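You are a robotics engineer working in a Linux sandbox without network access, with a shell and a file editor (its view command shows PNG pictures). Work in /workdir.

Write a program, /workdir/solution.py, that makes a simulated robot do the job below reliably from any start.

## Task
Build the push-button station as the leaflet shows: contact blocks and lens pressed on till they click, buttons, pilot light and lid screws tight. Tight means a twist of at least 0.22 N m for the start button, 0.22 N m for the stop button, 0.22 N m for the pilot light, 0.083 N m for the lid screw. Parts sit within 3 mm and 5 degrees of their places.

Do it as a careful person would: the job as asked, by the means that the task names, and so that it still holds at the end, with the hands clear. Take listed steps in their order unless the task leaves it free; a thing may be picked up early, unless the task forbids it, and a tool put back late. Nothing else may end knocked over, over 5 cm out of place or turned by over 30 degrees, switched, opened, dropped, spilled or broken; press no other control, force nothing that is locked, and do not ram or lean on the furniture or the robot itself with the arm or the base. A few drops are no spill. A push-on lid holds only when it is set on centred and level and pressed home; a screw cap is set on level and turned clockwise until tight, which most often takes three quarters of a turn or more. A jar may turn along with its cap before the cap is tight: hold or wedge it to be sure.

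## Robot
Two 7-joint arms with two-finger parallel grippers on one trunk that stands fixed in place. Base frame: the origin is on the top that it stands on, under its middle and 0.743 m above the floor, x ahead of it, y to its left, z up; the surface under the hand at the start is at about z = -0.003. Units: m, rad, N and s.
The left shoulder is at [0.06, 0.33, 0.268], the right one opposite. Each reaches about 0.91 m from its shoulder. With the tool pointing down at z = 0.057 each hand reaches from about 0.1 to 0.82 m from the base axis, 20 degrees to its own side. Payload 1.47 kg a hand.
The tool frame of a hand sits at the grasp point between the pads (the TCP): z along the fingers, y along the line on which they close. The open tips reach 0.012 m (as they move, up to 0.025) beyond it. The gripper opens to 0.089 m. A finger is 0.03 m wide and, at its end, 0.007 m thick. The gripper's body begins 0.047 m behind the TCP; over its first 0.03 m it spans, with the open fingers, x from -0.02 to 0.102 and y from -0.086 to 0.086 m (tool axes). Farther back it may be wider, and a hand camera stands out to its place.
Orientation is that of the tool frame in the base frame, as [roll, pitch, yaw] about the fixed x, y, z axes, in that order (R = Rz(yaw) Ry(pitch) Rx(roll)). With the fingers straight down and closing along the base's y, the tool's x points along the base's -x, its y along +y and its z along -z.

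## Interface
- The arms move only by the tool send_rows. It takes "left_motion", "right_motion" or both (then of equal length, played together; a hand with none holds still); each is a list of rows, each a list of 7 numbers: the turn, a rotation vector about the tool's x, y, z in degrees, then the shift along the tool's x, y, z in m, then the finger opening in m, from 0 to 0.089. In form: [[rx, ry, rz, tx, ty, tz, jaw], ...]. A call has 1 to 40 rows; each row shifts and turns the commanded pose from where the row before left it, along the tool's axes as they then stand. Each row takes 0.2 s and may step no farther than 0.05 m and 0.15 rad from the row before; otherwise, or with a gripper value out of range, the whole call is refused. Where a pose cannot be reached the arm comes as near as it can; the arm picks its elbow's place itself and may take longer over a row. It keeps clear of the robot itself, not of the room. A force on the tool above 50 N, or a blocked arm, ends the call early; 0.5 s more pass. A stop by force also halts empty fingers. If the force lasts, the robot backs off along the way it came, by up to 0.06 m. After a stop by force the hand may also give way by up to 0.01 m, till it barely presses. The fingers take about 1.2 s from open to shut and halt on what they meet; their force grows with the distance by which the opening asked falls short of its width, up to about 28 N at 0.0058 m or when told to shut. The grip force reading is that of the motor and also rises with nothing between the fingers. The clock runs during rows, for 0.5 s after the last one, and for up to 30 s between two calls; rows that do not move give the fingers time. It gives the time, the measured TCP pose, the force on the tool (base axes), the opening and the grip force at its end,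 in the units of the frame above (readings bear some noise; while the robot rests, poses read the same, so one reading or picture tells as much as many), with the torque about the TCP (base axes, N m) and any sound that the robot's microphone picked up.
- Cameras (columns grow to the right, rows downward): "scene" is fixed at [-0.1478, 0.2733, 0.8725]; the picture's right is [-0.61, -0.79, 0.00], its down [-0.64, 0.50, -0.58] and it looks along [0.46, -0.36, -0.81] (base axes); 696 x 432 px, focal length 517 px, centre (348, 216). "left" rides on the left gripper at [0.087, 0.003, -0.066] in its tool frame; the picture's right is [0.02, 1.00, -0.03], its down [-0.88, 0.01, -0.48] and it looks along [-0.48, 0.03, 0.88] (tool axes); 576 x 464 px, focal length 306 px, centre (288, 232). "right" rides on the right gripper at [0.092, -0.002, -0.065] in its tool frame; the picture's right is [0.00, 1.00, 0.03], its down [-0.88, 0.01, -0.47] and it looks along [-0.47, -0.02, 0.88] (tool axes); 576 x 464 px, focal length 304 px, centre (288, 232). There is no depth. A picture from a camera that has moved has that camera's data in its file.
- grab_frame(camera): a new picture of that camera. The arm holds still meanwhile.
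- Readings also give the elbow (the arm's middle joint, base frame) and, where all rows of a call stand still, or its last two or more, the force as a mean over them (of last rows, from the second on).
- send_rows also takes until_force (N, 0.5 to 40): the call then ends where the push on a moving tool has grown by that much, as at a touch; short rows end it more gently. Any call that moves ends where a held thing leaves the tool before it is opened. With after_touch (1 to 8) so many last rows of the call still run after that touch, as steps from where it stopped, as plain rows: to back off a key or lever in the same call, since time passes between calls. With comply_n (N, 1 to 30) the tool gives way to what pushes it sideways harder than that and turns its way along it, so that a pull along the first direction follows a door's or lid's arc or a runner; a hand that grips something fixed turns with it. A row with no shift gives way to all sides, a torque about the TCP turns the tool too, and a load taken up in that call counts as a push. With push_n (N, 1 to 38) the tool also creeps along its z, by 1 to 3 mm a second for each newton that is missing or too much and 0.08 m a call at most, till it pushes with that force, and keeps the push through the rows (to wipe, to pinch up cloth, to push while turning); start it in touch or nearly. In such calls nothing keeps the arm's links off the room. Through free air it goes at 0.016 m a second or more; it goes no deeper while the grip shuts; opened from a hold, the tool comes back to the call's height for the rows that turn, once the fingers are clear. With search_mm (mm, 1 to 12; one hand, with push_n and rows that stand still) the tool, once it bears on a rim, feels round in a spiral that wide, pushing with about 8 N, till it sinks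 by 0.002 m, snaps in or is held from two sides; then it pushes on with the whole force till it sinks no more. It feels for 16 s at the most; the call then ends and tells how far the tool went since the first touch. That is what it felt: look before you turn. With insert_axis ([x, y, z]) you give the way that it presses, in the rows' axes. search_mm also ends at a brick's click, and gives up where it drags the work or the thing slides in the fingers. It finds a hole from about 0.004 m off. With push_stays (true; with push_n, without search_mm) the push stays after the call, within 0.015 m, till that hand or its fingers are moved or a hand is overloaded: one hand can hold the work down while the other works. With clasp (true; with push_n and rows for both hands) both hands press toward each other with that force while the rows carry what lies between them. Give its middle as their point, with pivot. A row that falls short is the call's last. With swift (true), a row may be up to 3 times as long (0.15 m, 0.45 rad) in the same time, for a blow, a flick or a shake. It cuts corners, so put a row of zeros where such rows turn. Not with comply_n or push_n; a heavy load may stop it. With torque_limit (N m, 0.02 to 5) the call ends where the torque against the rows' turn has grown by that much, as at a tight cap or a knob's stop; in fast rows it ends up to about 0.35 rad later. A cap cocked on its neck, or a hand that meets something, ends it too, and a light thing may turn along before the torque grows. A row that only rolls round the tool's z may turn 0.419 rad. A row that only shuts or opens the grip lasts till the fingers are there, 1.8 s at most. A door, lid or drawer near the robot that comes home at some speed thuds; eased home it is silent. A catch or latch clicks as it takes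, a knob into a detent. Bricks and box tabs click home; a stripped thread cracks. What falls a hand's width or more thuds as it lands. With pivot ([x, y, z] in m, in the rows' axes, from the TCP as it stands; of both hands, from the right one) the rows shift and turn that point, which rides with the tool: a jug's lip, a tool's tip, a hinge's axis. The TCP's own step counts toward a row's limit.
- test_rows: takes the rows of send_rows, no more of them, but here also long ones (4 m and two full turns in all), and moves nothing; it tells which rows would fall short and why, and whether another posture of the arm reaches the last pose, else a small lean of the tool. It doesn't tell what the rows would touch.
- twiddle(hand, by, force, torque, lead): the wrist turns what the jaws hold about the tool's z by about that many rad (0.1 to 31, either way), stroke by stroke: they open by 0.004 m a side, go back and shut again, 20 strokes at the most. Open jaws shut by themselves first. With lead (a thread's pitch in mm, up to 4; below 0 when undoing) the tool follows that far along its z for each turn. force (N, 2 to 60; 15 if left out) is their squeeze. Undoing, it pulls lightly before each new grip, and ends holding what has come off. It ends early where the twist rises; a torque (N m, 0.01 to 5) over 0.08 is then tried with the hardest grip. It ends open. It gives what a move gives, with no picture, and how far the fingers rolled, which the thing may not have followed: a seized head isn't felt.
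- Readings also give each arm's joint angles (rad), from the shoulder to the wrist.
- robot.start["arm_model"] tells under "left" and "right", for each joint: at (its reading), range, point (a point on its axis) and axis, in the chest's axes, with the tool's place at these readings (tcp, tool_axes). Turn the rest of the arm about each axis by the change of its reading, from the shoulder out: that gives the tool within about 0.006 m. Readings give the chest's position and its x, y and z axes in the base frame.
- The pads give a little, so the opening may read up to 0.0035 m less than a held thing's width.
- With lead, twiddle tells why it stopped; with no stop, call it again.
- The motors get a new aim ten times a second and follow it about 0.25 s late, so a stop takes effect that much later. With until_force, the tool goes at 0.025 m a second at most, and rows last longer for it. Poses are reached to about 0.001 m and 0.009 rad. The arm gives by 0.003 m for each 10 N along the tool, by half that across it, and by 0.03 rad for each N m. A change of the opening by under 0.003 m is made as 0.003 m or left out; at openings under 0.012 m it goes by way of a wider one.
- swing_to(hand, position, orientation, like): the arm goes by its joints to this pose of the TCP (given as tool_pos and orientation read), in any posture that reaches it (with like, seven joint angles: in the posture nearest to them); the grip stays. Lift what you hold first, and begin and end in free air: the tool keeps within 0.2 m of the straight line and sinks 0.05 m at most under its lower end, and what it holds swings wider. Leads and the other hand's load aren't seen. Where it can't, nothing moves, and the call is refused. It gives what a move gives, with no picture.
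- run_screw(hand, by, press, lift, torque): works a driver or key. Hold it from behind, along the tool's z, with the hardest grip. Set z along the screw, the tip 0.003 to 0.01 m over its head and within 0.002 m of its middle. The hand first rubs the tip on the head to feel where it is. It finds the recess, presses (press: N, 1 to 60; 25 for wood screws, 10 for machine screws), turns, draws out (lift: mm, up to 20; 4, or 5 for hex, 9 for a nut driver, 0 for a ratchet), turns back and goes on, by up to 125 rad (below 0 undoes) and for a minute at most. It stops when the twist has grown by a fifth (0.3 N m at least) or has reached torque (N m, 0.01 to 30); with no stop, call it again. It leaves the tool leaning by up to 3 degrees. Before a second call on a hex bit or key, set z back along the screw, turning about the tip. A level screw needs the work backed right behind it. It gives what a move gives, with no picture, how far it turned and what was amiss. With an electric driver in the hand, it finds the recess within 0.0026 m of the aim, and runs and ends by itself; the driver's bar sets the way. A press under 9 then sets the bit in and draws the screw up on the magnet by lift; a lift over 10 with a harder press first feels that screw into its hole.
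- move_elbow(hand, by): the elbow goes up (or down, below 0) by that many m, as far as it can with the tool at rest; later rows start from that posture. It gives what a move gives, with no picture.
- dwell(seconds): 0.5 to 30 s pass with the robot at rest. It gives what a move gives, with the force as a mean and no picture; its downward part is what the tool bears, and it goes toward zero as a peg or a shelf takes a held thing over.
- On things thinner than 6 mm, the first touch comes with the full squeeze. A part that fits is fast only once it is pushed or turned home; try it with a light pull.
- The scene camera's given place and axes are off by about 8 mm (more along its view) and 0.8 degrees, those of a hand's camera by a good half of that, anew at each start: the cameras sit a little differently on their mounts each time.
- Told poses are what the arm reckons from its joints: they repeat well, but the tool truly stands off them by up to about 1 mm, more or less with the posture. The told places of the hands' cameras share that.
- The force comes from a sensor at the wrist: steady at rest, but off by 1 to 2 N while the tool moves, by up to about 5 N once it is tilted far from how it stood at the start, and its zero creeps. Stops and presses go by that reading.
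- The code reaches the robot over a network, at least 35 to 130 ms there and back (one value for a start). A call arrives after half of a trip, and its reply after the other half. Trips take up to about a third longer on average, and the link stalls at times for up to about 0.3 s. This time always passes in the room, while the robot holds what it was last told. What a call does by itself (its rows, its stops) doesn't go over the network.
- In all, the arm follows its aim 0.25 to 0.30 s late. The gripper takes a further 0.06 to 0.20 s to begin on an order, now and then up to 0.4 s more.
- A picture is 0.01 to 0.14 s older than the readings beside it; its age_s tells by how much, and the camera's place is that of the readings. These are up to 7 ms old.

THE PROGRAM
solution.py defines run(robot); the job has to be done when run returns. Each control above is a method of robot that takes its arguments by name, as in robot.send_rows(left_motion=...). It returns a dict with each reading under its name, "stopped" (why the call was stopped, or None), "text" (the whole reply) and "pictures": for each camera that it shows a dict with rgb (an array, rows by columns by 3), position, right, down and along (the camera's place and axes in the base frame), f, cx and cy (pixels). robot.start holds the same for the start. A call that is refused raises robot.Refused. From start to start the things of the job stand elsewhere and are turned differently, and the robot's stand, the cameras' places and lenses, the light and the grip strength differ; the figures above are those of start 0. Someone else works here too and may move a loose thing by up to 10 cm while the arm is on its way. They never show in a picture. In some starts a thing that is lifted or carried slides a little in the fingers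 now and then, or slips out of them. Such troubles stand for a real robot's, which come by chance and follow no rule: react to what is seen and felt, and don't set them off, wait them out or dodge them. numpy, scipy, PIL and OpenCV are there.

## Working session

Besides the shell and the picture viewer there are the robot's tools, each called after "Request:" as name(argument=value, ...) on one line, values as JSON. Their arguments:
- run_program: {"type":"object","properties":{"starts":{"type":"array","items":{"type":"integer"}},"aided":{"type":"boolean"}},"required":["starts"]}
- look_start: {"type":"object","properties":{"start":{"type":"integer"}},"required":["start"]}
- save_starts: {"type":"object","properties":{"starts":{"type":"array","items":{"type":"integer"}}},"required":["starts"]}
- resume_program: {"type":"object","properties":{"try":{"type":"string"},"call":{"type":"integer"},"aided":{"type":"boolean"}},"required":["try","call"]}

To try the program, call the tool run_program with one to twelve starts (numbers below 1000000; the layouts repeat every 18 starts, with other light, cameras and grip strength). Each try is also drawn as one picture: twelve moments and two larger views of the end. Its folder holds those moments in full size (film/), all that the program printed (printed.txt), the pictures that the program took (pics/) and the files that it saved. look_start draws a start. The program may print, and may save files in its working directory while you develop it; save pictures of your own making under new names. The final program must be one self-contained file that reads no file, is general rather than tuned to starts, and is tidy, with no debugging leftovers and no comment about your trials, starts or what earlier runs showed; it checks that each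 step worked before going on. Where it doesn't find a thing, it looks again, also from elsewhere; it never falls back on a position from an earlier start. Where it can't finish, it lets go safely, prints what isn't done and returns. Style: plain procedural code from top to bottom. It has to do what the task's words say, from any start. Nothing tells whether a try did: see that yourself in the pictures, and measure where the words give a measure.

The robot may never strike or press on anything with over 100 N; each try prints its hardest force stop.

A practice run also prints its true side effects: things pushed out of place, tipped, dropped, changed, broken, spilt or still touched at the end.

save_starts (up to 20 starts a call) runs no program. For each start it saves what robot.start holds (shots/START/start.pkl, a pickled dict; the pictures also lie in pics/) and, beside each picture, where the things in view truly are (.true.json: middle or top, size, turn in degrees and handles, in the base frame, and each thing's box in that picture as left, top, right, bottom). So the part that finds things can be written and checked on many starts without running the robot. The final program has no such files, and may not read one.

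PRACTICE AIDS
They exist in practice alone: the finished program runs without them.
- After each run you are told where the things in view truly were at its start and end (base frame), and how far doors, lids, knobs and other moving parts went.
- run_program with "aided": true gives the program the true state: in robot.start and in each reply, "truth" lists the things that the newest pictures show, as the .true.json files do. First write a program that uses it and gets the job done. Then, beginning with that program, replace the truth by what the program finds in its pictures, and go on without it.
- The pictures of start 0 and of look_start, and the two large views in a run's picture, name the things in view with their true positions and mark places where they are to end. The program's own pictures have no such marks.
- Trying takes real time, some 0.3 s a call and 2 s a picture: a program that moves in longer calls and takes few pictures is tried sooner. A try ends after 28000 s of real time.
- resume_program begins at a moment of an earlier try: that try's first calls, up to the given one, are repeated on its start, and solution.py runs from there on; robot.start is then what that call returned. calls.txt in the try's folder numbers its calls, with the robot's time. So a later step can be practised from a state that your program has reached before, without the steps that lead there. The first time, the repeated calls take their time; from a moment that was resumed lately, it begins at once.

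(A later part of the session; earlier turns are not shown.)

```bash
cd /workdir && wc -l src/*.py && ls dev && cat mk.sh
```

```text
## context 11
grommets: taps instead of search_mm; refit has rivals (tracked for station); lose() replaces forget(); drive = find_recess + quarter_turns. dev/t30.py (station refit), t35.py (small refit)
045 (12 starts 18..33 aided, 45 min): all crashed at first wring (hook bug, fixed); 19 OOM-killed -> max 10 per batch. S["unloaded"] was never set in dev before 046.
   223 src/p1_geom.py
   109 src/p2_parts.py
   269 src/p3_vision.py
   365 src/p4_motion.py
   506 src/p5_survey.py
   390 src/p6_handle.py
   544 src/p7_task.py
  2406 total
a.out
b.out
c1.pkl
c1.py
c2.pkl
c2.py
c3.pkl
c3.py
c4.py
c5.py
c6.py
c7.py
canda.pkl
candb.pkl
diag.py
dry.py
e1.py
e2.py
e3.py
e4.py
e5.py
e6.py
e7.py
e8.py
e9.py
full.py
hooks0.py
hooks_log.py
hooks_task.py
kin0.py
lib0.py
m0.pkl
m0b.pkl
mont.py
near.pkl
noblocks.py
o1.py
o2.py
o3.py
o4.py
o5.py
o6.py
o7.py
o8.py
off.py
only.py
p1_geom.py
p3_vision.py
s0.pkl
s1.pkl
s11.pkl
s2.pkl
s3.pkl
s7.pkl
screws.pkl
st
stat.py
sub.py
t1.py
t10.py
t11.py
t12.py
t13.py
t14.py
t15.py
t16.py
t17.py
t18.py
t19.py
t2.py
t20.py
t21.py
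t22.py
t23.out
t23.py
t24.out
t24.py
t3.py
t30.py
t31.py
t32.py
t33.py
t34.py
t35.py
t36.py
t4.py
t40.py
t5.py
t6.py
t60.py
t61.py
t62.py
t63.py
t64.py
t65.py
t66.py
t67.py
t68.py
t7.py
t8.py
t9.py
tm.py
tp.py
vis_dev.py
vw.py
wr.py
x.py
#!/bin/bash
cd /workdir; cat src/p[1-9]*.py dev/hooks_log.py dev/hooks_task.py "$@" > solution.py; python -m pyflakes solution.py 2>/dev/null | head; python -c "import ast;ast.parse(open('solution.py').read())"
```

```bash
cd /workdir && cat src/p1_geom.py src/p2_parts.py
```

```text
"""Builds the push-button station of the leaflet with two arms and their hand cameras."""
import itertools

import cv2
import numpy as np
from scipy.spatial.transform import Rotation

MM = 0.001
EX, EY, EZ = np.eye(3)
HANDS = ("left", "right")
COLOURS = ("table", "red", "green", "blue", "white", "black", "yellow", "amber", "wood", "metal", "bright", "any")
HUES = {"red": (-35, 25, 0.4), "amber": (-80, -36, 0.45), "yellow": (-100, -66, 0.5), "green": (-175, -115, 0.35),
        "blue": (90, 150, 0.3), "wood": (-90, -20, 0.25)}
OPEN = 0.089
CELL, MAP_CORNER, MAP_SIZE = 0.002, np.array([-0.15, -0.9]), (640, 900)
LAYERS = np.r_[0:0.06:0.005, 0.06:0.32:0.015]
ON_TABLE = (0.01, 0.01, 0.0003, 0.003, 0.003, 0.3)
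LOOSE = (0.01, 0.01, 0.01, 0.2, 0.2, 0.3)

# The leaflet's steps: each part with its seat in the base's frame, in mm.
STEPS = ([(f"{colour} block", 26 * k - 65, 4, 3.6) for k, colour in enumerate("green green red red white blue".split())],
         [("black grommet", -98.5, -9, 7), ("white grommet", 98.5, -9, 7)],
         [("lid", 0, 0, 24.1)],
         [("green plate", -52, 4, 58), ("red plate", 0, 4, 58), ("white plate", 52, 4, 58)],
         [("start button", -52, 4, 48.7), ("pilot button", 52, 4, 48.7)],
         [("stop button", 0, 4, 48.7)],
         [("screw", -90, 19, 44), ("screw", 90, 19, 44)],
         [("lens", 52, 4, 73.9)])
# Per family, in mm over the seat: where a part first meets the station, where it rests once it is in, and
# the highest rest that still counts as in; then how far up the part the fingertips stay, and its symmetry.
FITS = {"block": (7.4, 3.5, 5.6, 24, 180), "grommet": (17, 0, 2.5, 11, 180), "lid": (31, 0, 2.3, 10, 360),
        "plate": (2.5, 0, 1.5, 0.9, 360), "button": (13.3, 5.3, 8.5, 16, 30), "screw": (14, 10.5, 11.5, 7, 15),
        "lens": (8, 4, 6, 2, 30)}
S = {}


def need(condition, complaint):
    if not condition:
        raise RuntimeError(complaint)


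# ---------------------------------------------------------------- geometry

def unit(v):
    v = np.asarray(v, float)
    return v / (np.linalg.norm(v, axis=-1, keepdims=True) + 1e-12)


def norm(v):
    return np.linalg.norm(v, axis=-1)


def vec(x, y, z):
    return np.array([x, y, z], float)


def spin(vector):
    return Rotation.from_rotvec(vector).as_matrix()


def turn(axis, degrees):
    return spin(unit(axis) * np.radians(degrees))


def rotvec(R):
    return Rotation.from_matrix(R).as_rotvec()


def angle_between(a, b):
    return np.degrees(np.arccos(np.clip(unit(a) @ unit(b), -1, 1)))


def heading(v):
    return np.degrees(np.arctan2(v[1], v[0]))


def pointing_down(azimuth, lean=0.0):
    """Tool axes with the camera's side toward the azimuth; a positive lean raises the camera."""
    return turn(EZ, azimuth) @ np.diag([1.0, -1.0, -1.0]) @ turn(EY, lean)


def spiral(k):
    """The k-th of a row of level offsets that spreads evenly from the middle."""
    return turn(EZ, 137.5 * k)[:2, 0] * np.sqrt(k)


def lattice(axes, spans, step):
    ticks = [np.arange(-(span // step), span // step + 1) * step for span in spans]
    return np.stack(np.meshgrid(*ticks), -1).reshape(-1, len(spans)) @ np.array(axes)


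# ---------------------------------------------------------------- shapes, in mm
# A piece has convex solids (planes), edge samples and skin samples. An edge sample holds its
# point, its tangent, the normals of the two faces that meet there and a flag for edges seen
# only as an outline. A skin sample holds its point, its normal and its colour.

def edge_line(a, b, n1, n2, smooth=0, gap=1.5):
    a, b = np.asarray(a, float), np.asarray(b, float)
    count = int(np.clip(round(norm(b - a) / gap), 2, 50))
    at = (np.arange(count)[:, None] + 0.5) / count
    return np.hstack([a + at * (b - a), np.tile(np.r_[unit(b - a), n1, n2, smooth], (count, 1))])


def spread(low, high, gap=3.5):
    count = int(np.ceil(abs(high - low) / gap))
    return low + (high - low) * (np.arange(count) + 0.5) / max(count, 1)


def box(x0, x1, y0, y1, z0, z1, colour="any", fillet=0.0):
    ends = np.array([sorted((x0, x1)), sorted((y0, y1)), sorted((z0, z1))], float)
    axes = np.eye(3)
    planes = [np.r_[axes[i] * (2 * k - 1), ends[i, k] * (2 * k - 1) - 0.3 * fillet] for i in range(3) for k in (0, 1)]
    edges, skin = [], []
    for i in range(3):
        j, k = (i + 1) % 3, (i + 2) % 3
        face = np.stack(np.meshgrid(spread(*ends[j]), spread(*ends[k])), -1).reshape(-1, 2) @ axes[[j, k]]
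        for u in (0, 1):
            tail = np.r_[axes[i] * (2 * u - 1), COLOURS.index(colour)]
            skin.append(np.c_[face + axes[i] * ends[i, u], np.tile(tail, (len(face), 1))])
        for u, v in ((0, 0), (0, 1), (1, 0), (1, 1)):
            n1, n2 = axes[j] * (2 * u - 1), axes[k] * (2 * v - 1)
            corner = axes[j] * ends[j, u] + axes[k] * ends[k, v] - fillet * (n1 + n2)
            a, b = corner + axes[i] * (ends[i, 0] + fillet), corner + axes[i] * (ends[i, 1] - fillet)
            fan = [n1 * np.cos(w) + n2 * np.sin(w) for w in np.linspace(0, np.pi / 2, 4 if fillet else 2)]
            for m1, m2 in zip(fan, fan[1:]):
                edges.append(edge_line(a + fillet * unit(m1 + m2), b + fillet * unit(m1 + m2), m1, m2, fillet > 0))
    return [np.array(planes)], np.vstack(edges), np.vstack(skin)


def ring(radius, centre, normal=EZ):
    """A circle drawn on a flat face, such as the rim of a hole."""
    u = unit(np.cross(normal, EY if abs(normal[1]) < 0.5 else EX))
    v = np.cross(normal, u)
    a = np.linspace(0, 2 * np.pi, 16 if radius < 5 else 48, endpoint=False)[:, None]
    out, along = np.cos(a) * u + np.sin(a) * v, np.cos(a) * v - np.sin(a) * u
    edges = np.hstack([centre + radius * out, along, np.tile(np.r_[normal, normal, 0], (len(a), 1))])
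    return [], edges, np.zeros((0, 7))


def lathe(profile, colour="any", x=0.0, y=0.0, square=0.0, oval=0.0):
    """A turned body; the profile lists (radius, height) from the foot's rim to the top's rim."""
    path = np.array([(0, profile[0][1])] + list(profile) + [(0, profile[-1][1])], float)
    step = np.diff(path, axis=0)
    slope = unit(np.c_[step[:, 1], -step[:, 0]])
    count = 24 if path[:, 0].max() < 5 else 48
    a = np.linspace(0, 2 * np.pi, count, endpoint=False)
    out = np.c_[np.cos(a), np.sin(a), 0 * a] * (1 - square * np.cos(4 * a) + oval * np.cos(2 * a))[:, None]
    centre, along = vec(x, y, 0), unit(np.roll(out, -1, axis=0) - np.roll(out, 1, axis=0))
    normals = [np.cross(along, EZ) * n[0] + EZ * n[1] for n in slope]
    solids, edges, skin = [], [], []
    for i, n in enumerate(normals):
        for share in spread(0, 1, 3 / norm(step[i])):
            r, z = path[i] + share * step[i]
            skin.append(np.c_[centre + out * r + EZ * z, n, 0 * a + COLOURS.index(colour)][::2 if r > 6 else 4])
        foot, top = (centre + out * r + EZ * z for r, z in path[i:i + 2])
        if i > 0:
            edges.append(np.c_[foot, along, normals[i - 1], n, 0 * a + (slope[i - 1] @ slope[i] > 0.75)])
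        if step[i, 1] > 0:
            n1, n2 = (unit(n + np.roll(n, k, axis=0)) for k in (1, -1))
            edges += [edge_line(foot[k], top[k], n1[k], n2[k], 1) for k in range(count)]
            sides = np.c_[n, np.sum(n * foot, 1) - 0.02 * path[i, 0]][::count // 12]
            solids.append(np.vstack([sides, np.r_[EZ, path[i + 1, 1]], np.r_[-EZ, -path[i, 1]]]))
    return solids, np.vstack(edges), np.vstack(skin)


def moved(piece, shift):
    solids, edges, skin = piece
    return ([np.c_[solid[:, :3], solid[:, 3] + solid[:, :3] @ shift] for solid in solids],
            *(np.c_[rows[:, :3] + shift, rows[:, 3:]] for rows in (edges, skin)))


def join(pieces, spots=()):
    """Joins pieces into a shape in metres; spots of (centre, radius, colour) repaint its skin."""
    solids = [solid for piece in pieces for solid in piece[0]]
    edges, skin = (np.vstack([piece[k] for piece in pieces]) for k in (1, 2))
    shape = {"planes": np.vstack(solids) * [1, 1, 1, MM], "first": np.cumsum([0] + [len(s) for s in solids[:-1]])}
    for a, b in ((6, 9), (9, 6)):
        edges = edges[~inside(shape, (edges[:, :3] + 0.1 * edges[:, a:a + 3] - 0.02 * edges[:, b:b + 3]) * MM)]
    skin = skin[~inside(shape, (skin[:, :3] + 0.5 * skin[:, 3:6]) * MM)]
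    for centre, radius, colour in spots:
        skin[norm(skin[:, :3] - centre) < radius, 6] = COLOURS.index(colour)
    shape.update(P=edges[:, :3] * MM, T=edges[:, 3:6], A=edges[:, 6:9], B=edges[:, 9:12], smooth=edges[:, 12] > 0,
                 skin=skin[:, :3] * MM, normal=skin[:, 3:6], colour=skin[:, 6].astype(int), piece=(solids, edges, skin))
    points = np.vstack([shape["P"], shape["skin"]])
    shape["cloud"] = points[np.unique(np.round(points / (1.5 * MM)), axis=0, return_index=True)[1]]
    shape["outline"] = np.vstack([points[::len(points) // 30], points[(points @ lattice(np.eye(3), [1] * 3, 1).T).argmax(0)]])
    shape["middle"] = (points.min(0) + points.max(0)) / 2
    return shape


def inside(shape, points, margin=0.0):
    height = points @ shape["planes"][:, :3].T - shape["planes"][:, 3]
    return (np.maximum.reduceat(height, shape["first"], axis=1) < margin).any(1)


def hidden(shape, points, eye, margin=-0.15 * MM):
    """Which points the shape hides from the eye; all in the shape's frame."""
    normals = shape["planes"][:, :3].T
    room = shape["planes"][:, 3] + margin - points @ normals
    rate = (eye - points) @ normals
    rate[np.abs(rate) < 1e-9] = 1e-9
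    t = room / rate
    enter = np.maximum.reduceat(np.where(rate < 0, t, 0), shape["first"], axis=1)
    leave = np.minimum.reduceat(np.where(rate > 0, t, 1), shape["first"], axis=1)
    return (leave > np.maximum(enter, 0)).any(1)


def to_world(body, points):
    return points * body.get("scale", S["scale"]) @ body["R"].T + body["t"]


def to_body(body, points):
    return (points - body["t"]) @ body["R"] / body.get("scale", S["scale"])


def middle(body):
    return to_world(body, body["shape"]["middle"])


def turned(body, R):
    """A copy of the body, turned about its middle."""
    return {**body, "R": R @ body["R"], "t": middle(body) + R @ (body["t"] - middle(body))}


# ---------------------------------------------------------------- the kit at scale 1
# Each part stands upright on its origin; +y is the back of the station.

def base_shape():
    pieces = [box(-100, 100, -29, 29, 0.5, 3.6, "black"), box(-100, 100, -29, -26.1, 3.6, 24, "black"),
              box(-100, 100, 26.1, 29, 3.6, 24, "black")]
    for k in (-1, 1):
        ends = (k * 100, k * 97.1)
        pieces += [box(*ends, -26.1, -18.2, 3.6, 24, "black"), box(*ends, 0.2, 26.1, 3.6, 24, "black"),
                   box(*ends, -18.2, 0.2, 3.6, 8, "black"), box(k * 84, k * 96, 13, 25, 3.6, 55, "black"),
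                   ring(2, vec(k * 90, 19, 55)), box(k * 77.2, k * 87.1, -25.35, -23.2, 3.6, 28, "black")]
        pieces += [lathe([(1.4, 3.6), (1.4, 11)], "black", 26 * i - 65, 4 + k * 11) for i in range(6)]
    return join(pieces)


def lid_shape(foot=0.0, below=()):
    top = foot + 33.9
    pieces = [box(-100, 100, -29.1, 29.1, foot, top, "yellow", 2), *below] + [ring(2.5, vec(x, 19, top)) for x in (-90, 90)]
    for x in (-52, 0, 52):
        pieces += [lathe([(12.9, top), (12.9, top + 2.5)], "yellow", x, 4), ring(10.9, vec(x, 4, top + 2.5))]
    holes = [(vec(x, 4, top + 2.5), 11.5, "any") for x in (-52, 0, 52)]
    return join(pieces, holes + [(vec(x, -29, foot + 17), 12, "any") for x in range(-50, 51, 10)])


def block_shape(colour):
    pieces = [box(-5.7, 5.7, -17.9, 17.9, 0, 33, colour), box(-2.8, 2.8, -2.8, 2.8, 33, 37, "black")]
    spots = []
    for k in (-1, 1):
        pieces += [ring(2, vec(0, k * 11, 0), -EZ), ring(3.2, vec(0, k * 11.6, 33))]
        spots += [(vec(0, k * 11, 0), 3, "any"), (vec(0, k * 11.6, 33), 4.5, "any"), (vec(0, k * 19.5, 25), 6, "any")]
    return join(pieces, spots)


def grommet_shape(colour):
    return join([box(k * 2.05, k * 6.85, -11.75, 11.75, 0, 17.3, colour, 0.4) for k in (1, -1)]
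                + [box(-2.05, 2.05, -8.7, 8.7, 1, 17)])


def plate_shape(colour):
    bars = [box(*sides, 0, 4)[0][0] for sides in ((-18, -12, -12, 12), (12, 18, -12, 12), (-18, 18, 12, 16.8), (-18, 18, -31.2, -12))]
    return join([(bars, *box(-18, 18, -31.2, 16.8, 0, 4, colour)[1:]), ring(13.1, 4 * EZ)],
                [(4 * EZ, 14, "any"), (4 * EZ, 9, "table")] + [(vec(x, -24, 4), 5.5, "any") for x in range(-12, 13, 4)])


def button_shape(collar, *head):
    return join([lathe([(10.4, 0), (10.4, 13.9)], "black"), lathe([(15.4, 13.9), (15.4, 25.2)], collar), *head])


def driver_shape():
    handle = [([(7.2, 99.8), (12.5, 106.5), (12.7, 110.6), (12.3, 126)], "red"),
              ([(12.3, 126), (15.6, 143.4), (16.3, 161.8), (16.3, 187.4)], "black"),
              ([(16.3, 187.4), (16, 196.6), (12.7, 201.7), (7.2, 204), (0.5, 205)], "red")]
    return join([lathe([(0.6, 0), (3, 6), (3, 99.8)])] + [lathe(*piece, square=0.04, oval=0.03) for piece in handle])


def kit_shapes():
    shapes = {"base": base_shape(), "lid": lid_shape(), "driver": driver_shape(),
              "box": lid_shape(24.1, [box(-100, 100, -29, 29, 0.5, 24, "black")]),
              "start button": button_shape("metal", lathe([(11.9, 25.2), (11.9, 30.1), (9.5, 31.8)], "green")),
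              "pilot button": button_shape("black", lathe([(8, 25.2), (8, 32), (7.5, 33)], "white")),
              "stop button": button_shape("metal", lathe([(12, 25.2), (12, 31.8)], "black"),
                                          lathe([(19, 31.8), (19, 40.8), (13.6, 45.1), (1, 47.6)], "red")),
              "lens": join([lathe([(12, 0), (12, 11), (9.1, 13.2), (1, 15)], "amber")]),
              "screw": join([lathe([(1.5, 0), (2.2, 1), (2.2, 14)], "metal"),
                             lathe([(4.6, 14), (4.6, 16.6), (3, 17.6)], "metal")])}
    shapes.update({f"{colour} block": block_shape(colour) for colour in ("green", "red", "white", "blue")})
    shapes.update({f"{colour} plate": plate_shape(colour) for colour in ("green", "red", "white")})
    shapes.update({f"{colour} grommet": grommet_shape(colour) for colour in ("black", "white")})
    return shapes


def grip_faces(kind, up):
    """Where the pads may bear: the closing axis, the width, and the face's half length, foot and top."""
    flats = {"base": [(EY, 58, 30, 2, 24)], "lid": [(EY, 58.2, 30, 2, 32)],
             "block": [(EX, 11.4, 17.9, 0, 33), (EY, 35.8, 5.7, 0, 33)],
             "grommet": [(EX, 14, 11, 1, 17), (EY, 23.8, 6, 1, 17)], "plate": [(EX, 36, 20, 0, 4), (EY, 48, 17, 0, 4)]}
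    rounds = {"stop button": (38, 2, 31.8, 40.8), "button": (30.8, 2, 13.9, 25.2), "lens": (24, 2, 0, 11),
              "screw": (9.3, 1.5, 14, 16.6), "driver": (30.5, 4, 146, 190)}
    if family(kind) in flats:
        return flats[family(kind)]
    axes = [turn(EZ, k)[:, 0] for k in range(0, 180, 15)] if abs(up[2]) > 0.9 else [unit(np.cross(EZ, up))]
    return [(axis, *(rounds.get(kind) or rounds[family(kind)])) for axis in axes]


def is_round(kind):
    return family(kind) in ("button", "lens", "screw", "driver")


def resting_ways(kind):
    """The turns from upright in which a part can lie on the table, the likeliest first."""
    flat, side, over = turn(EY, 90), turn(EX, 90), turn(EY, 180)
    ways = {"block": [flat, np.eye(3), side], "screw": [turn(EY, 80)], "stop button": [turn(EY, 80), np.eye(3), over],
            "button": [np.eye(3), flat, over], "grommet": [np.eye(3), flat, side], "plate": [np.eye(3), over],
            "lens": [np.eye(3), flat, over], "driver": [flat]}
    return ways.get(kind) or ways.get(family(kind), [np.eye(3)])


def family(kind):
    return kind.split()[-1]


def resting(kind, R, place):
    """A body of this kind with these axes that lies on the table with its middle over the place."""
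    body = {"kind": kind, "shape": S["shapes"][kind], "R": R, "t": np.zeros(3)}
    foot = 0 if R[2, 2] > 0.999 else to_world(body, body["shape"]["cloud"])[:, 2].min()
    body["t"] = vec(*(place[:2] - middle(body)[:2]), S["table"] - foot)
    return body
```

```bash
cd /workdir && cat src/p3_vision.py
```

```text
# ---------------------------------------------------------------- pictures

def pad_tip(jaw):
    """How far the pads reach beyond the tool point; the fingers swing on links."""
    return -0.0361 + np.sqrt(0.0602 ** 2 - (min(jaw, OPEN) / 2 - 0.007) ** 2)


def finger_solids(jaw):
    w, t = jaw / MM / 2, pad_tip(jaw) / MM
    return join([box(-16.5, 16.5, k * (w - 0.6), k * (w + 8), t - 45, t + 1.5) for k in (1, -1)]
                + [box(-9, 9, k * w, k * (w + 15), t - 45, t - 13) for k in (1, -1)]
                + [box(-19, 19, k * (w - 3), k * (w + 32), t - 90, t - 36) for k in (1, -1)])


def finger_body(view):
    """The sharp edges of the fingers that stand in a hand's picture."""
    w, t = view["jaw"] / MM / 2, pad_tip(view["jaw"]) / MM
    solids, edges = [], []
    for k in (1, -1):
        out, pad = k * EY, k * (w + 0.12)
        edges += [edge_line((-11, pad, t), (11, pad, t), -out, EZ, gap=0.6),
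                  edge_line((-14.6, pad, t - 35), (-14.6, pad, t - 3), -out, -EX, gap=1),
                  edge_line((14.6, pad, t - 35), (14.6, pad, t - 3), -out, EX, gap=2),
                  edge_line((15.7, k * (w + 7.05), t - 13), (15.7, k * (w + 7.05), t - 1.5), out, EX, gap=0.5),
                  edge_line((15.7, k * (w + 2.17), t - 35), (15.7, k * (w + 2.17), t - 2), -out, EX, gap=2),
                  edge_line((15.7, k * (w + 3.2), t - 0.9), (15.7, k * (w + 6.2), t - 0.9), EZ, EX, gap=0.3)]
        solids += box(-14, 14, k * (w + 0.5), k * (w + 6.5), t - 45, t - 0.8)[0]
    shape = join([(solids, np.vstack(edges), np.zeros((0, 7)))])
    return {"kind": "fingers", "shape": shape, "R": view["R"], "t": view["p"], "scale": 1.0}


def make_view(picture, hand, pose, jaw):
    """A hand's picture with its camera and the fingers that stand in it."""
    axes = spin(rotvec(np.array([picture["right"], picture["down"], picture["along"]]).T))
    view = {"rgb": np.ascontiguousarray(picture["rgb"], np.uint8), "hand": hand, "jaw": jaw, "p": pose[0], "R": pose[1],
            "f": picture["f"], "mid": np.array([picture["cx"], picture["cy"]]) - 0.5,
            "told": (np.array(picture["position"], float), axes), "fingers": finger_solids(jaw)}
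    view["soft"] = cv2.GaussianBlur(view["rgb"].astype(np.float32), (0, 0), 0.6)
    set_mount(view, S["mount"][hand])
    return view


def set_mount(view, error):
    place, axes = view["told"]
    view["c"], view["C"] = place + axes @ error[:3], axes @ spin(error[3:])


def project(view, points):
    local = (points - view["c"]) @ view["C"]
    return local[..., :2] / np.maximum(local[..., 2:], 1e-3) * view["f"] + view["mid"]


def sample(image, pixels, mode=cv2.INTER_LINEAR, border=cv2.BORDER_REPLICATE):
    """The image at these pixels; any number of them in any arrangement."""
    flat = pixels.reshape(-1, 2).astype(np.float32)
    grid = np.resize(flat, (len(flat) // 1024 + 1, 1024, 2))
    values = cv2.remap(image, grid, None, mode, borderMode=border)
    return values.reshape((-1,) + image.shape[2:])[:len(flat)].reshape(pixels.shape[:-1] + image.shape[2:])


def in_picture(view, points, border=5):
    pixels = project(view, points)
    return ((pixels > border) & (pixels < np.array(view["rgb"].shape[1::-1]) - 1 - border)).all(-1)


def unblocked(view, points, others=()):
    """Which points lie in the picture and behind neither the fingers nor the other bodies."""
    seen = in_picture(view, points)
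    seen &= ~hidden(view["fingers"], (points - view["p"]) @ view["R"], (view["c"] - view["p"]) @ view["R"])
    for other in others:
        seen &= ~hidden(other["shape"], to_body(other, points), to_body(other, view["c"]), 0.3 * MM)
    return seen


def tones(view):
    """Per pixel: red over green, blue over green and brightness, as logarithms."""
    light = np.log(cv2.GaussianBlur(view["soft"], (0, 0), 0.6) + 6)
    return np.dstack([light[..., 0] - light[..., 1], light[..., 2] - light[..., 1], light.mean(2)])


def bit(colour):
    return 1 << COLOURS.index(colour)


def paint(view):
    """Per pixel, one bit for each colour that it could be; the bare table serves as the standard."""
    if "paint" in view:
        return view["paint"]
    tone = tones(view) - np.r_[S["tint"][view["hand"]], 0].astype(np.float32)
    off_table = norm(tone[..., :2])
    tone[..., 2] -= np.median(tone[..., 2][off_table < max(0.06, np.percentile(off_table, 3))])
    a, b, light = tone[..., 0] - 0.15, tone[..., 1] - 0.04, tone[..., 2]
    strength, hue = np.hypot(a, b), np.degrees(np.arctan2(b, a))
    table = (off_table < 0.075) & (light > -0.9) & (light < 0.4)
    grey = view["soft"].mean(2)
    speck = np.abs(np.log((grey + 6) / (cv2.medianBlur(np.uint8(grey), 21) + 6.5))) > 0.11
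    rules = {"table": table, "any": strength >= 0, "white": (strength < 0.19) & (light > -0.55) & ~table,
             "black": (strength < 0.2) & (light < -0.2) & ~table | (light < -1.1),
             "metal": np.where(table, speck, strength < 0.2), "bright": (strength < 0.19) & (light > 0.15) & ~table}
    for colour, (low, high, least) in HUES.items():
        rules[colour] = (hue > low) & (hue < high) & (strength > least)
    view["paint"] = sum(mask.astype(np.uint16) * bit(colour) for colour, mask in rules.items()) * beside_fingers(view)
    return view["paint"]


def beside_fingers(view):
    height, width = view["rgb"].shape[:2]
    pixels = np.dstack(np.meshgrid(np.arange(3, width, 6), np.arange(3, height, 6))).reshape(-1, 2)
    far = np.c_[(pixels - view["mid"]) / view["f"], np.ones(len(pixels))] @ view["C"].T * 0.3 + view["c"]
    covered = hidden(view["fingers"], (far - view["p"]) @ view["R"], (view["c"] - view["p"]) @ view["R"])
    return cv2.resize(np.uint8(~covered).reshape(-1, len(range(3, width, 6))), (width, height))


# ---------------------------------------------------------------- fitting shapes to pictures

def edge_samples(body, view, others=(), outline=False, most=1500):
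    """The body's edge samples that the camera sees: points, pixels and normals in the picture."""
    shape, eye = body["shape"], to_body(body, view["c"])
    ray = unit(eye - shape["P"])
    a, b = np.sum(ray * shape["A"], 1), np.sum(ray * shape["B"], 1)
    index = np.flatnonzero(np.where(shape["smooth"] | outline, a * b < 0, np.maximum(a, b) > 0.05))
    index = index[::len(index) // most + 1]
    index = index[~hidden(shape, shape["P"][index], eye)]
    points = to_world(body, shape["P"][index])
    seen = in_picture(view, points) if body["kind"] == "fingers" else unblocked(view, points, others)
    index, points = index[seen], points[seen]
    pixels = project(view, points)
    along = unit(project(view, points + 1e-4 * shape["T"][index] @ body["R"].T) - pixels)
    return points, pixels, along[:, ::-1] * [1, -1]


def skin_samples(body, view, others=(), most=300):
    """The body's coloured skin samples that the camera sees: points, colour bits and weights."""
    shape, eye = body["shape"], to_body(body, view["c"])
    facing = np.sum(unit(eye - shape["skin"]) * shape["normal"], 1)
    index = np.flatnonzero((facing > 0.3) & (shape["colour"] != COLOURS.index("any")))
    index = index[::len(index) // most + 1]
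    index = index[~hidden(shape, shape["skin"][index], eye)]
    index = index[unblocked(view, to_world(body, shape["skin"][index]), others)]
    colour = shape["colour"][index]
    weight = facing[index] / np.sqrt(np.bincount(colour, facing[index])[colour])
    return to_world(body, shape["skin"][index]), 1 << colour, weight / (weight.sum() + 1e-9)


def colour_scores(view, skin, shifts):
    """The share of the skin samples that meet their colour after each of the shifts."""
    points, bits, weight = skin
    pixels = project(view, points + shifts[:, None])
    return (sample(paint(view), pixels, cv2.INTER_NEAREST, cv2.BORDER_CONSTANT) & bits > 0) @ weight


def edge_scores(view, points, normal, shifts, blur):
    """How well the edge samples meet the picture's edges, in place and direction, after each shift."""
    if blur not in view:
        soft = cv2.GaussianBlur(view["soft"], (0, 0), blur)
        gx, gy = (cv2.Sobel(soft, cv2.CV_32F, k, 1 - k) * (blur + 0.5) / 8 for k in (1, 0))
        field = np.dstack([np.sum(gx * gx - gy * gy, 2), np.sum(2 * gx * gy, 2)])
        strength = np.sqrt(norm(field))[..., None] + 1e-6
        view[blur] = field / (strength * (strength + 12))
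    field = sample(view[blur], project(view, points + shifts[:, None]))
    double = np.c_[normal[:, 0] ** 2 - normal[:, 1] ** 2, 2 * normal[:, 0] * normal[:, 1]]
    return np.maximum(np.sum(field * double, 2), -0.1).sum(1) / (len(points) + 3)


def edge_terms(body, view, reach, others=(), outline=False):
    """Per sample: its point, the offset (px) of the nearest edge, a weight, and d(offset)/d(point)."""
    points, pixels, normal = edge_samples(body, view, others, outline)
    steps = np.arange(-2 * reach - 2, 2 * reach + 3) * 0.5
    line = pixels[:, None] + steps[:, None] * normal[:, None]
    profile = sum(sample(view["soft"], line + k * normal[:, None, ::-1] * [1, -1]) for k in (-1, 0, 1)) / 3
    slope, steps = norm(profile[:, 2:] - profile[:, :-2]), steps[2:-2]
    peak = (slope[:, 1:-1] >= slope[:, 2:]) & (slope[:, 1:-1] > slope[:, :-2])
    merit = np.sqrt(slope[:, 1:-1]) * peak / (1 + (1.5 * steps / reach) ** 2)
    best, rows = merit.argmax(1), np.arange(len(points))
    a, b, c = (slope[rows, best + k] for k in range(3))
    offset = steps[best] + 0.25 * np.clip((a - c) / np.minimum(a - 2 * b + c, -1e-6), -1, 1)
    weight = np.clip((b - 2) / 10, 0, 1) * peak.any(1) / (1 + (offset / (0.2 * reach + 0.1)) ** 2)
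    local = (points - view["c"]) @ view["C"]
    rate = np.c_[normal, -np.sum(normal * local[:, :2], 1) / local[:, 2]] * (view["f"] / local[:, 2:]) @ view["C"].T
    return points, offset, weight, rate


def refine(body, views, freedom, others=(), frame=np.eye(3), reaches=(4, 3, 2, 2, 1)):
    """A copy of the body fitted to the views; freedom is its leeway along and about the frame's axes."""
    body, stiffness, total = dict(body), np.diag(2 / np.square(freedom)), np.zeros(6)
    for reach in reaches:
        hessian, gradient, centre = stiffness.copy(), -stiffness @ total, middle(body)
        for view in views:
            points, offset, weight, rate = edge_terms(body, view, reach, others)
            jacobian = np.c_[rate @ frame, np.cross(points - centre, rate) @ frame]
            hessian += jacobian.T @ (jacobian * weight[:, None])
            gradient += jacobian.T @ (weight * offset)
        step = np.linalg.solve(hessian, gradient)
        total += step
        change = spin(frame @ step[3:])
        body["t"], body["R"] = centre + frame @ step[:3] + change @ (body["t"] - centre), change @ body["R"]
    return body


def judge(body, views, others=()):
    """From 0 to 1: how well the body's edges and colours agree with the views."""
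    marks = [0.0]
    for view in views:
        weight = edge_terms(body, view, 3, others)[2]
        colour = colour_scores(view, skin_samples(body, view, others), np.zeros((1, 3)))[0]
        marks.append(weight.sum() / (len(weight) + 3) * colour)
    return sum(marks) / max(len(views), 1)


def surround(body, views, colour):
    """The share of a thin band round the body's outline that shows this colour."""
    shares = []
    for view in views:
        mask = np.zeros(view["rgb"].shape[:2], np.uint8)
        pixels = np.clip(project(view, to_world(body, body["shape"]["cloud"])), -999, 1999)
        cv2.fillConvexPoly(mask, cv2.convexHull(np.int32(pixels + 0.5)), 1)
        band = paint(view)[cv2.dilate(mask, disc(7)) > cv2.dilate(mask, disc(4))]
        shares.append(np.sum(band & bit(colour) > 0) / (np.sum(band > 0) + 1))
    return np.mean(shares)


def best_shift(body, views, shifts, blur, others=()):
    """The shift after which the body agrees best with the views, and how well."""
    score = np.zeros(len(shifts))
    for view in views:
        points, _, normal = edge_samples(body, view, others, most=120)
        colour = colour_scores(view, skin_samples(body, view, others, 80), shifts)
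        score += (edge_scores(view, points, normal, shifts, blur) + 0.3) * colour
    return shifts[score.argmax()], score.max()


def rough_mount(hand, views):
    """Finds the camera's true seat from where its own fingers stand in the pictures."""
    error = np.zeros(6)
    for span, step, blur in ((0.012, 0.001, 2.0), (0.0015, 0.0003, 1.0)):
        shifts = lattice(np.diag([1, 1, 1.6]), [span] * 3, step)
        score = 0
        for view in views:
            set_mount(view, error)
            points, _, normal = edge_samples(finger_body(view), view, most=200)
            score = score + edge_scores(view, points, normal, -shifts @ view["C"].T, blur)
        error[:3] += shifts[score.argmax()]
    S["mount"][hand] = error


def fine_mount(hand, views, bodies, reaches=(4, 4, 3, 3, 3, 2, 2, 2, 1, 1)):
    """Fits the camera's seat, the kit's scale and the poses of upright bodies to the hand's views."""
    size, views = 7 + 4 * len(bodies), [view for view in views if view["hand"] == hand]
    fingers = [finger_body(view) for view in views]
    for reach in reaches:
        hessian, gradient = np.diag([1e4] * 6 + [10.0] * (size - 6)), np.zeros(size)
        for view, own in zip(views, fingers):
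            for k, body in enumerate(bodies + [own]):
                points, offset, weight, rate = edge_terms(body, view, reach)
                jacobian = np.zeros((len(points), size))
                jacobian[:, :6] = -np.c_[rate @ view["C"], np.cross(points - view["c"], rate) @ view["C"]]
                if body is not own:
                    arm = points - body["t"]
                    jacobian[:, 6] = np.sum(rate * arm, 1) / S["scale"]
                    jacobian[:, 7 + 4 * k:11 + 4 * k] = np.c_[rate, np.cross(arm, rate)[:, 2]]
                hessian += jacobian.T @ (jacobian * weight[:, None])
                gradient += jacobian.T @ (weight * offset)
        step = np.linalg.solve(hessian, gradient)
        S["mount"][hand], S["scale"] = S["mount"][hand] + step[:6], S["scale"] + step[6]
        for body, change in zip(bodies, step[7:].reshape(-1, 4)):
            body["t"], body["R"] = body["t"] + change[:3], spin(EZ * change[3]) @ body["R"]
        for view in views:
            set_mount(view, S["mount"][hand])
```

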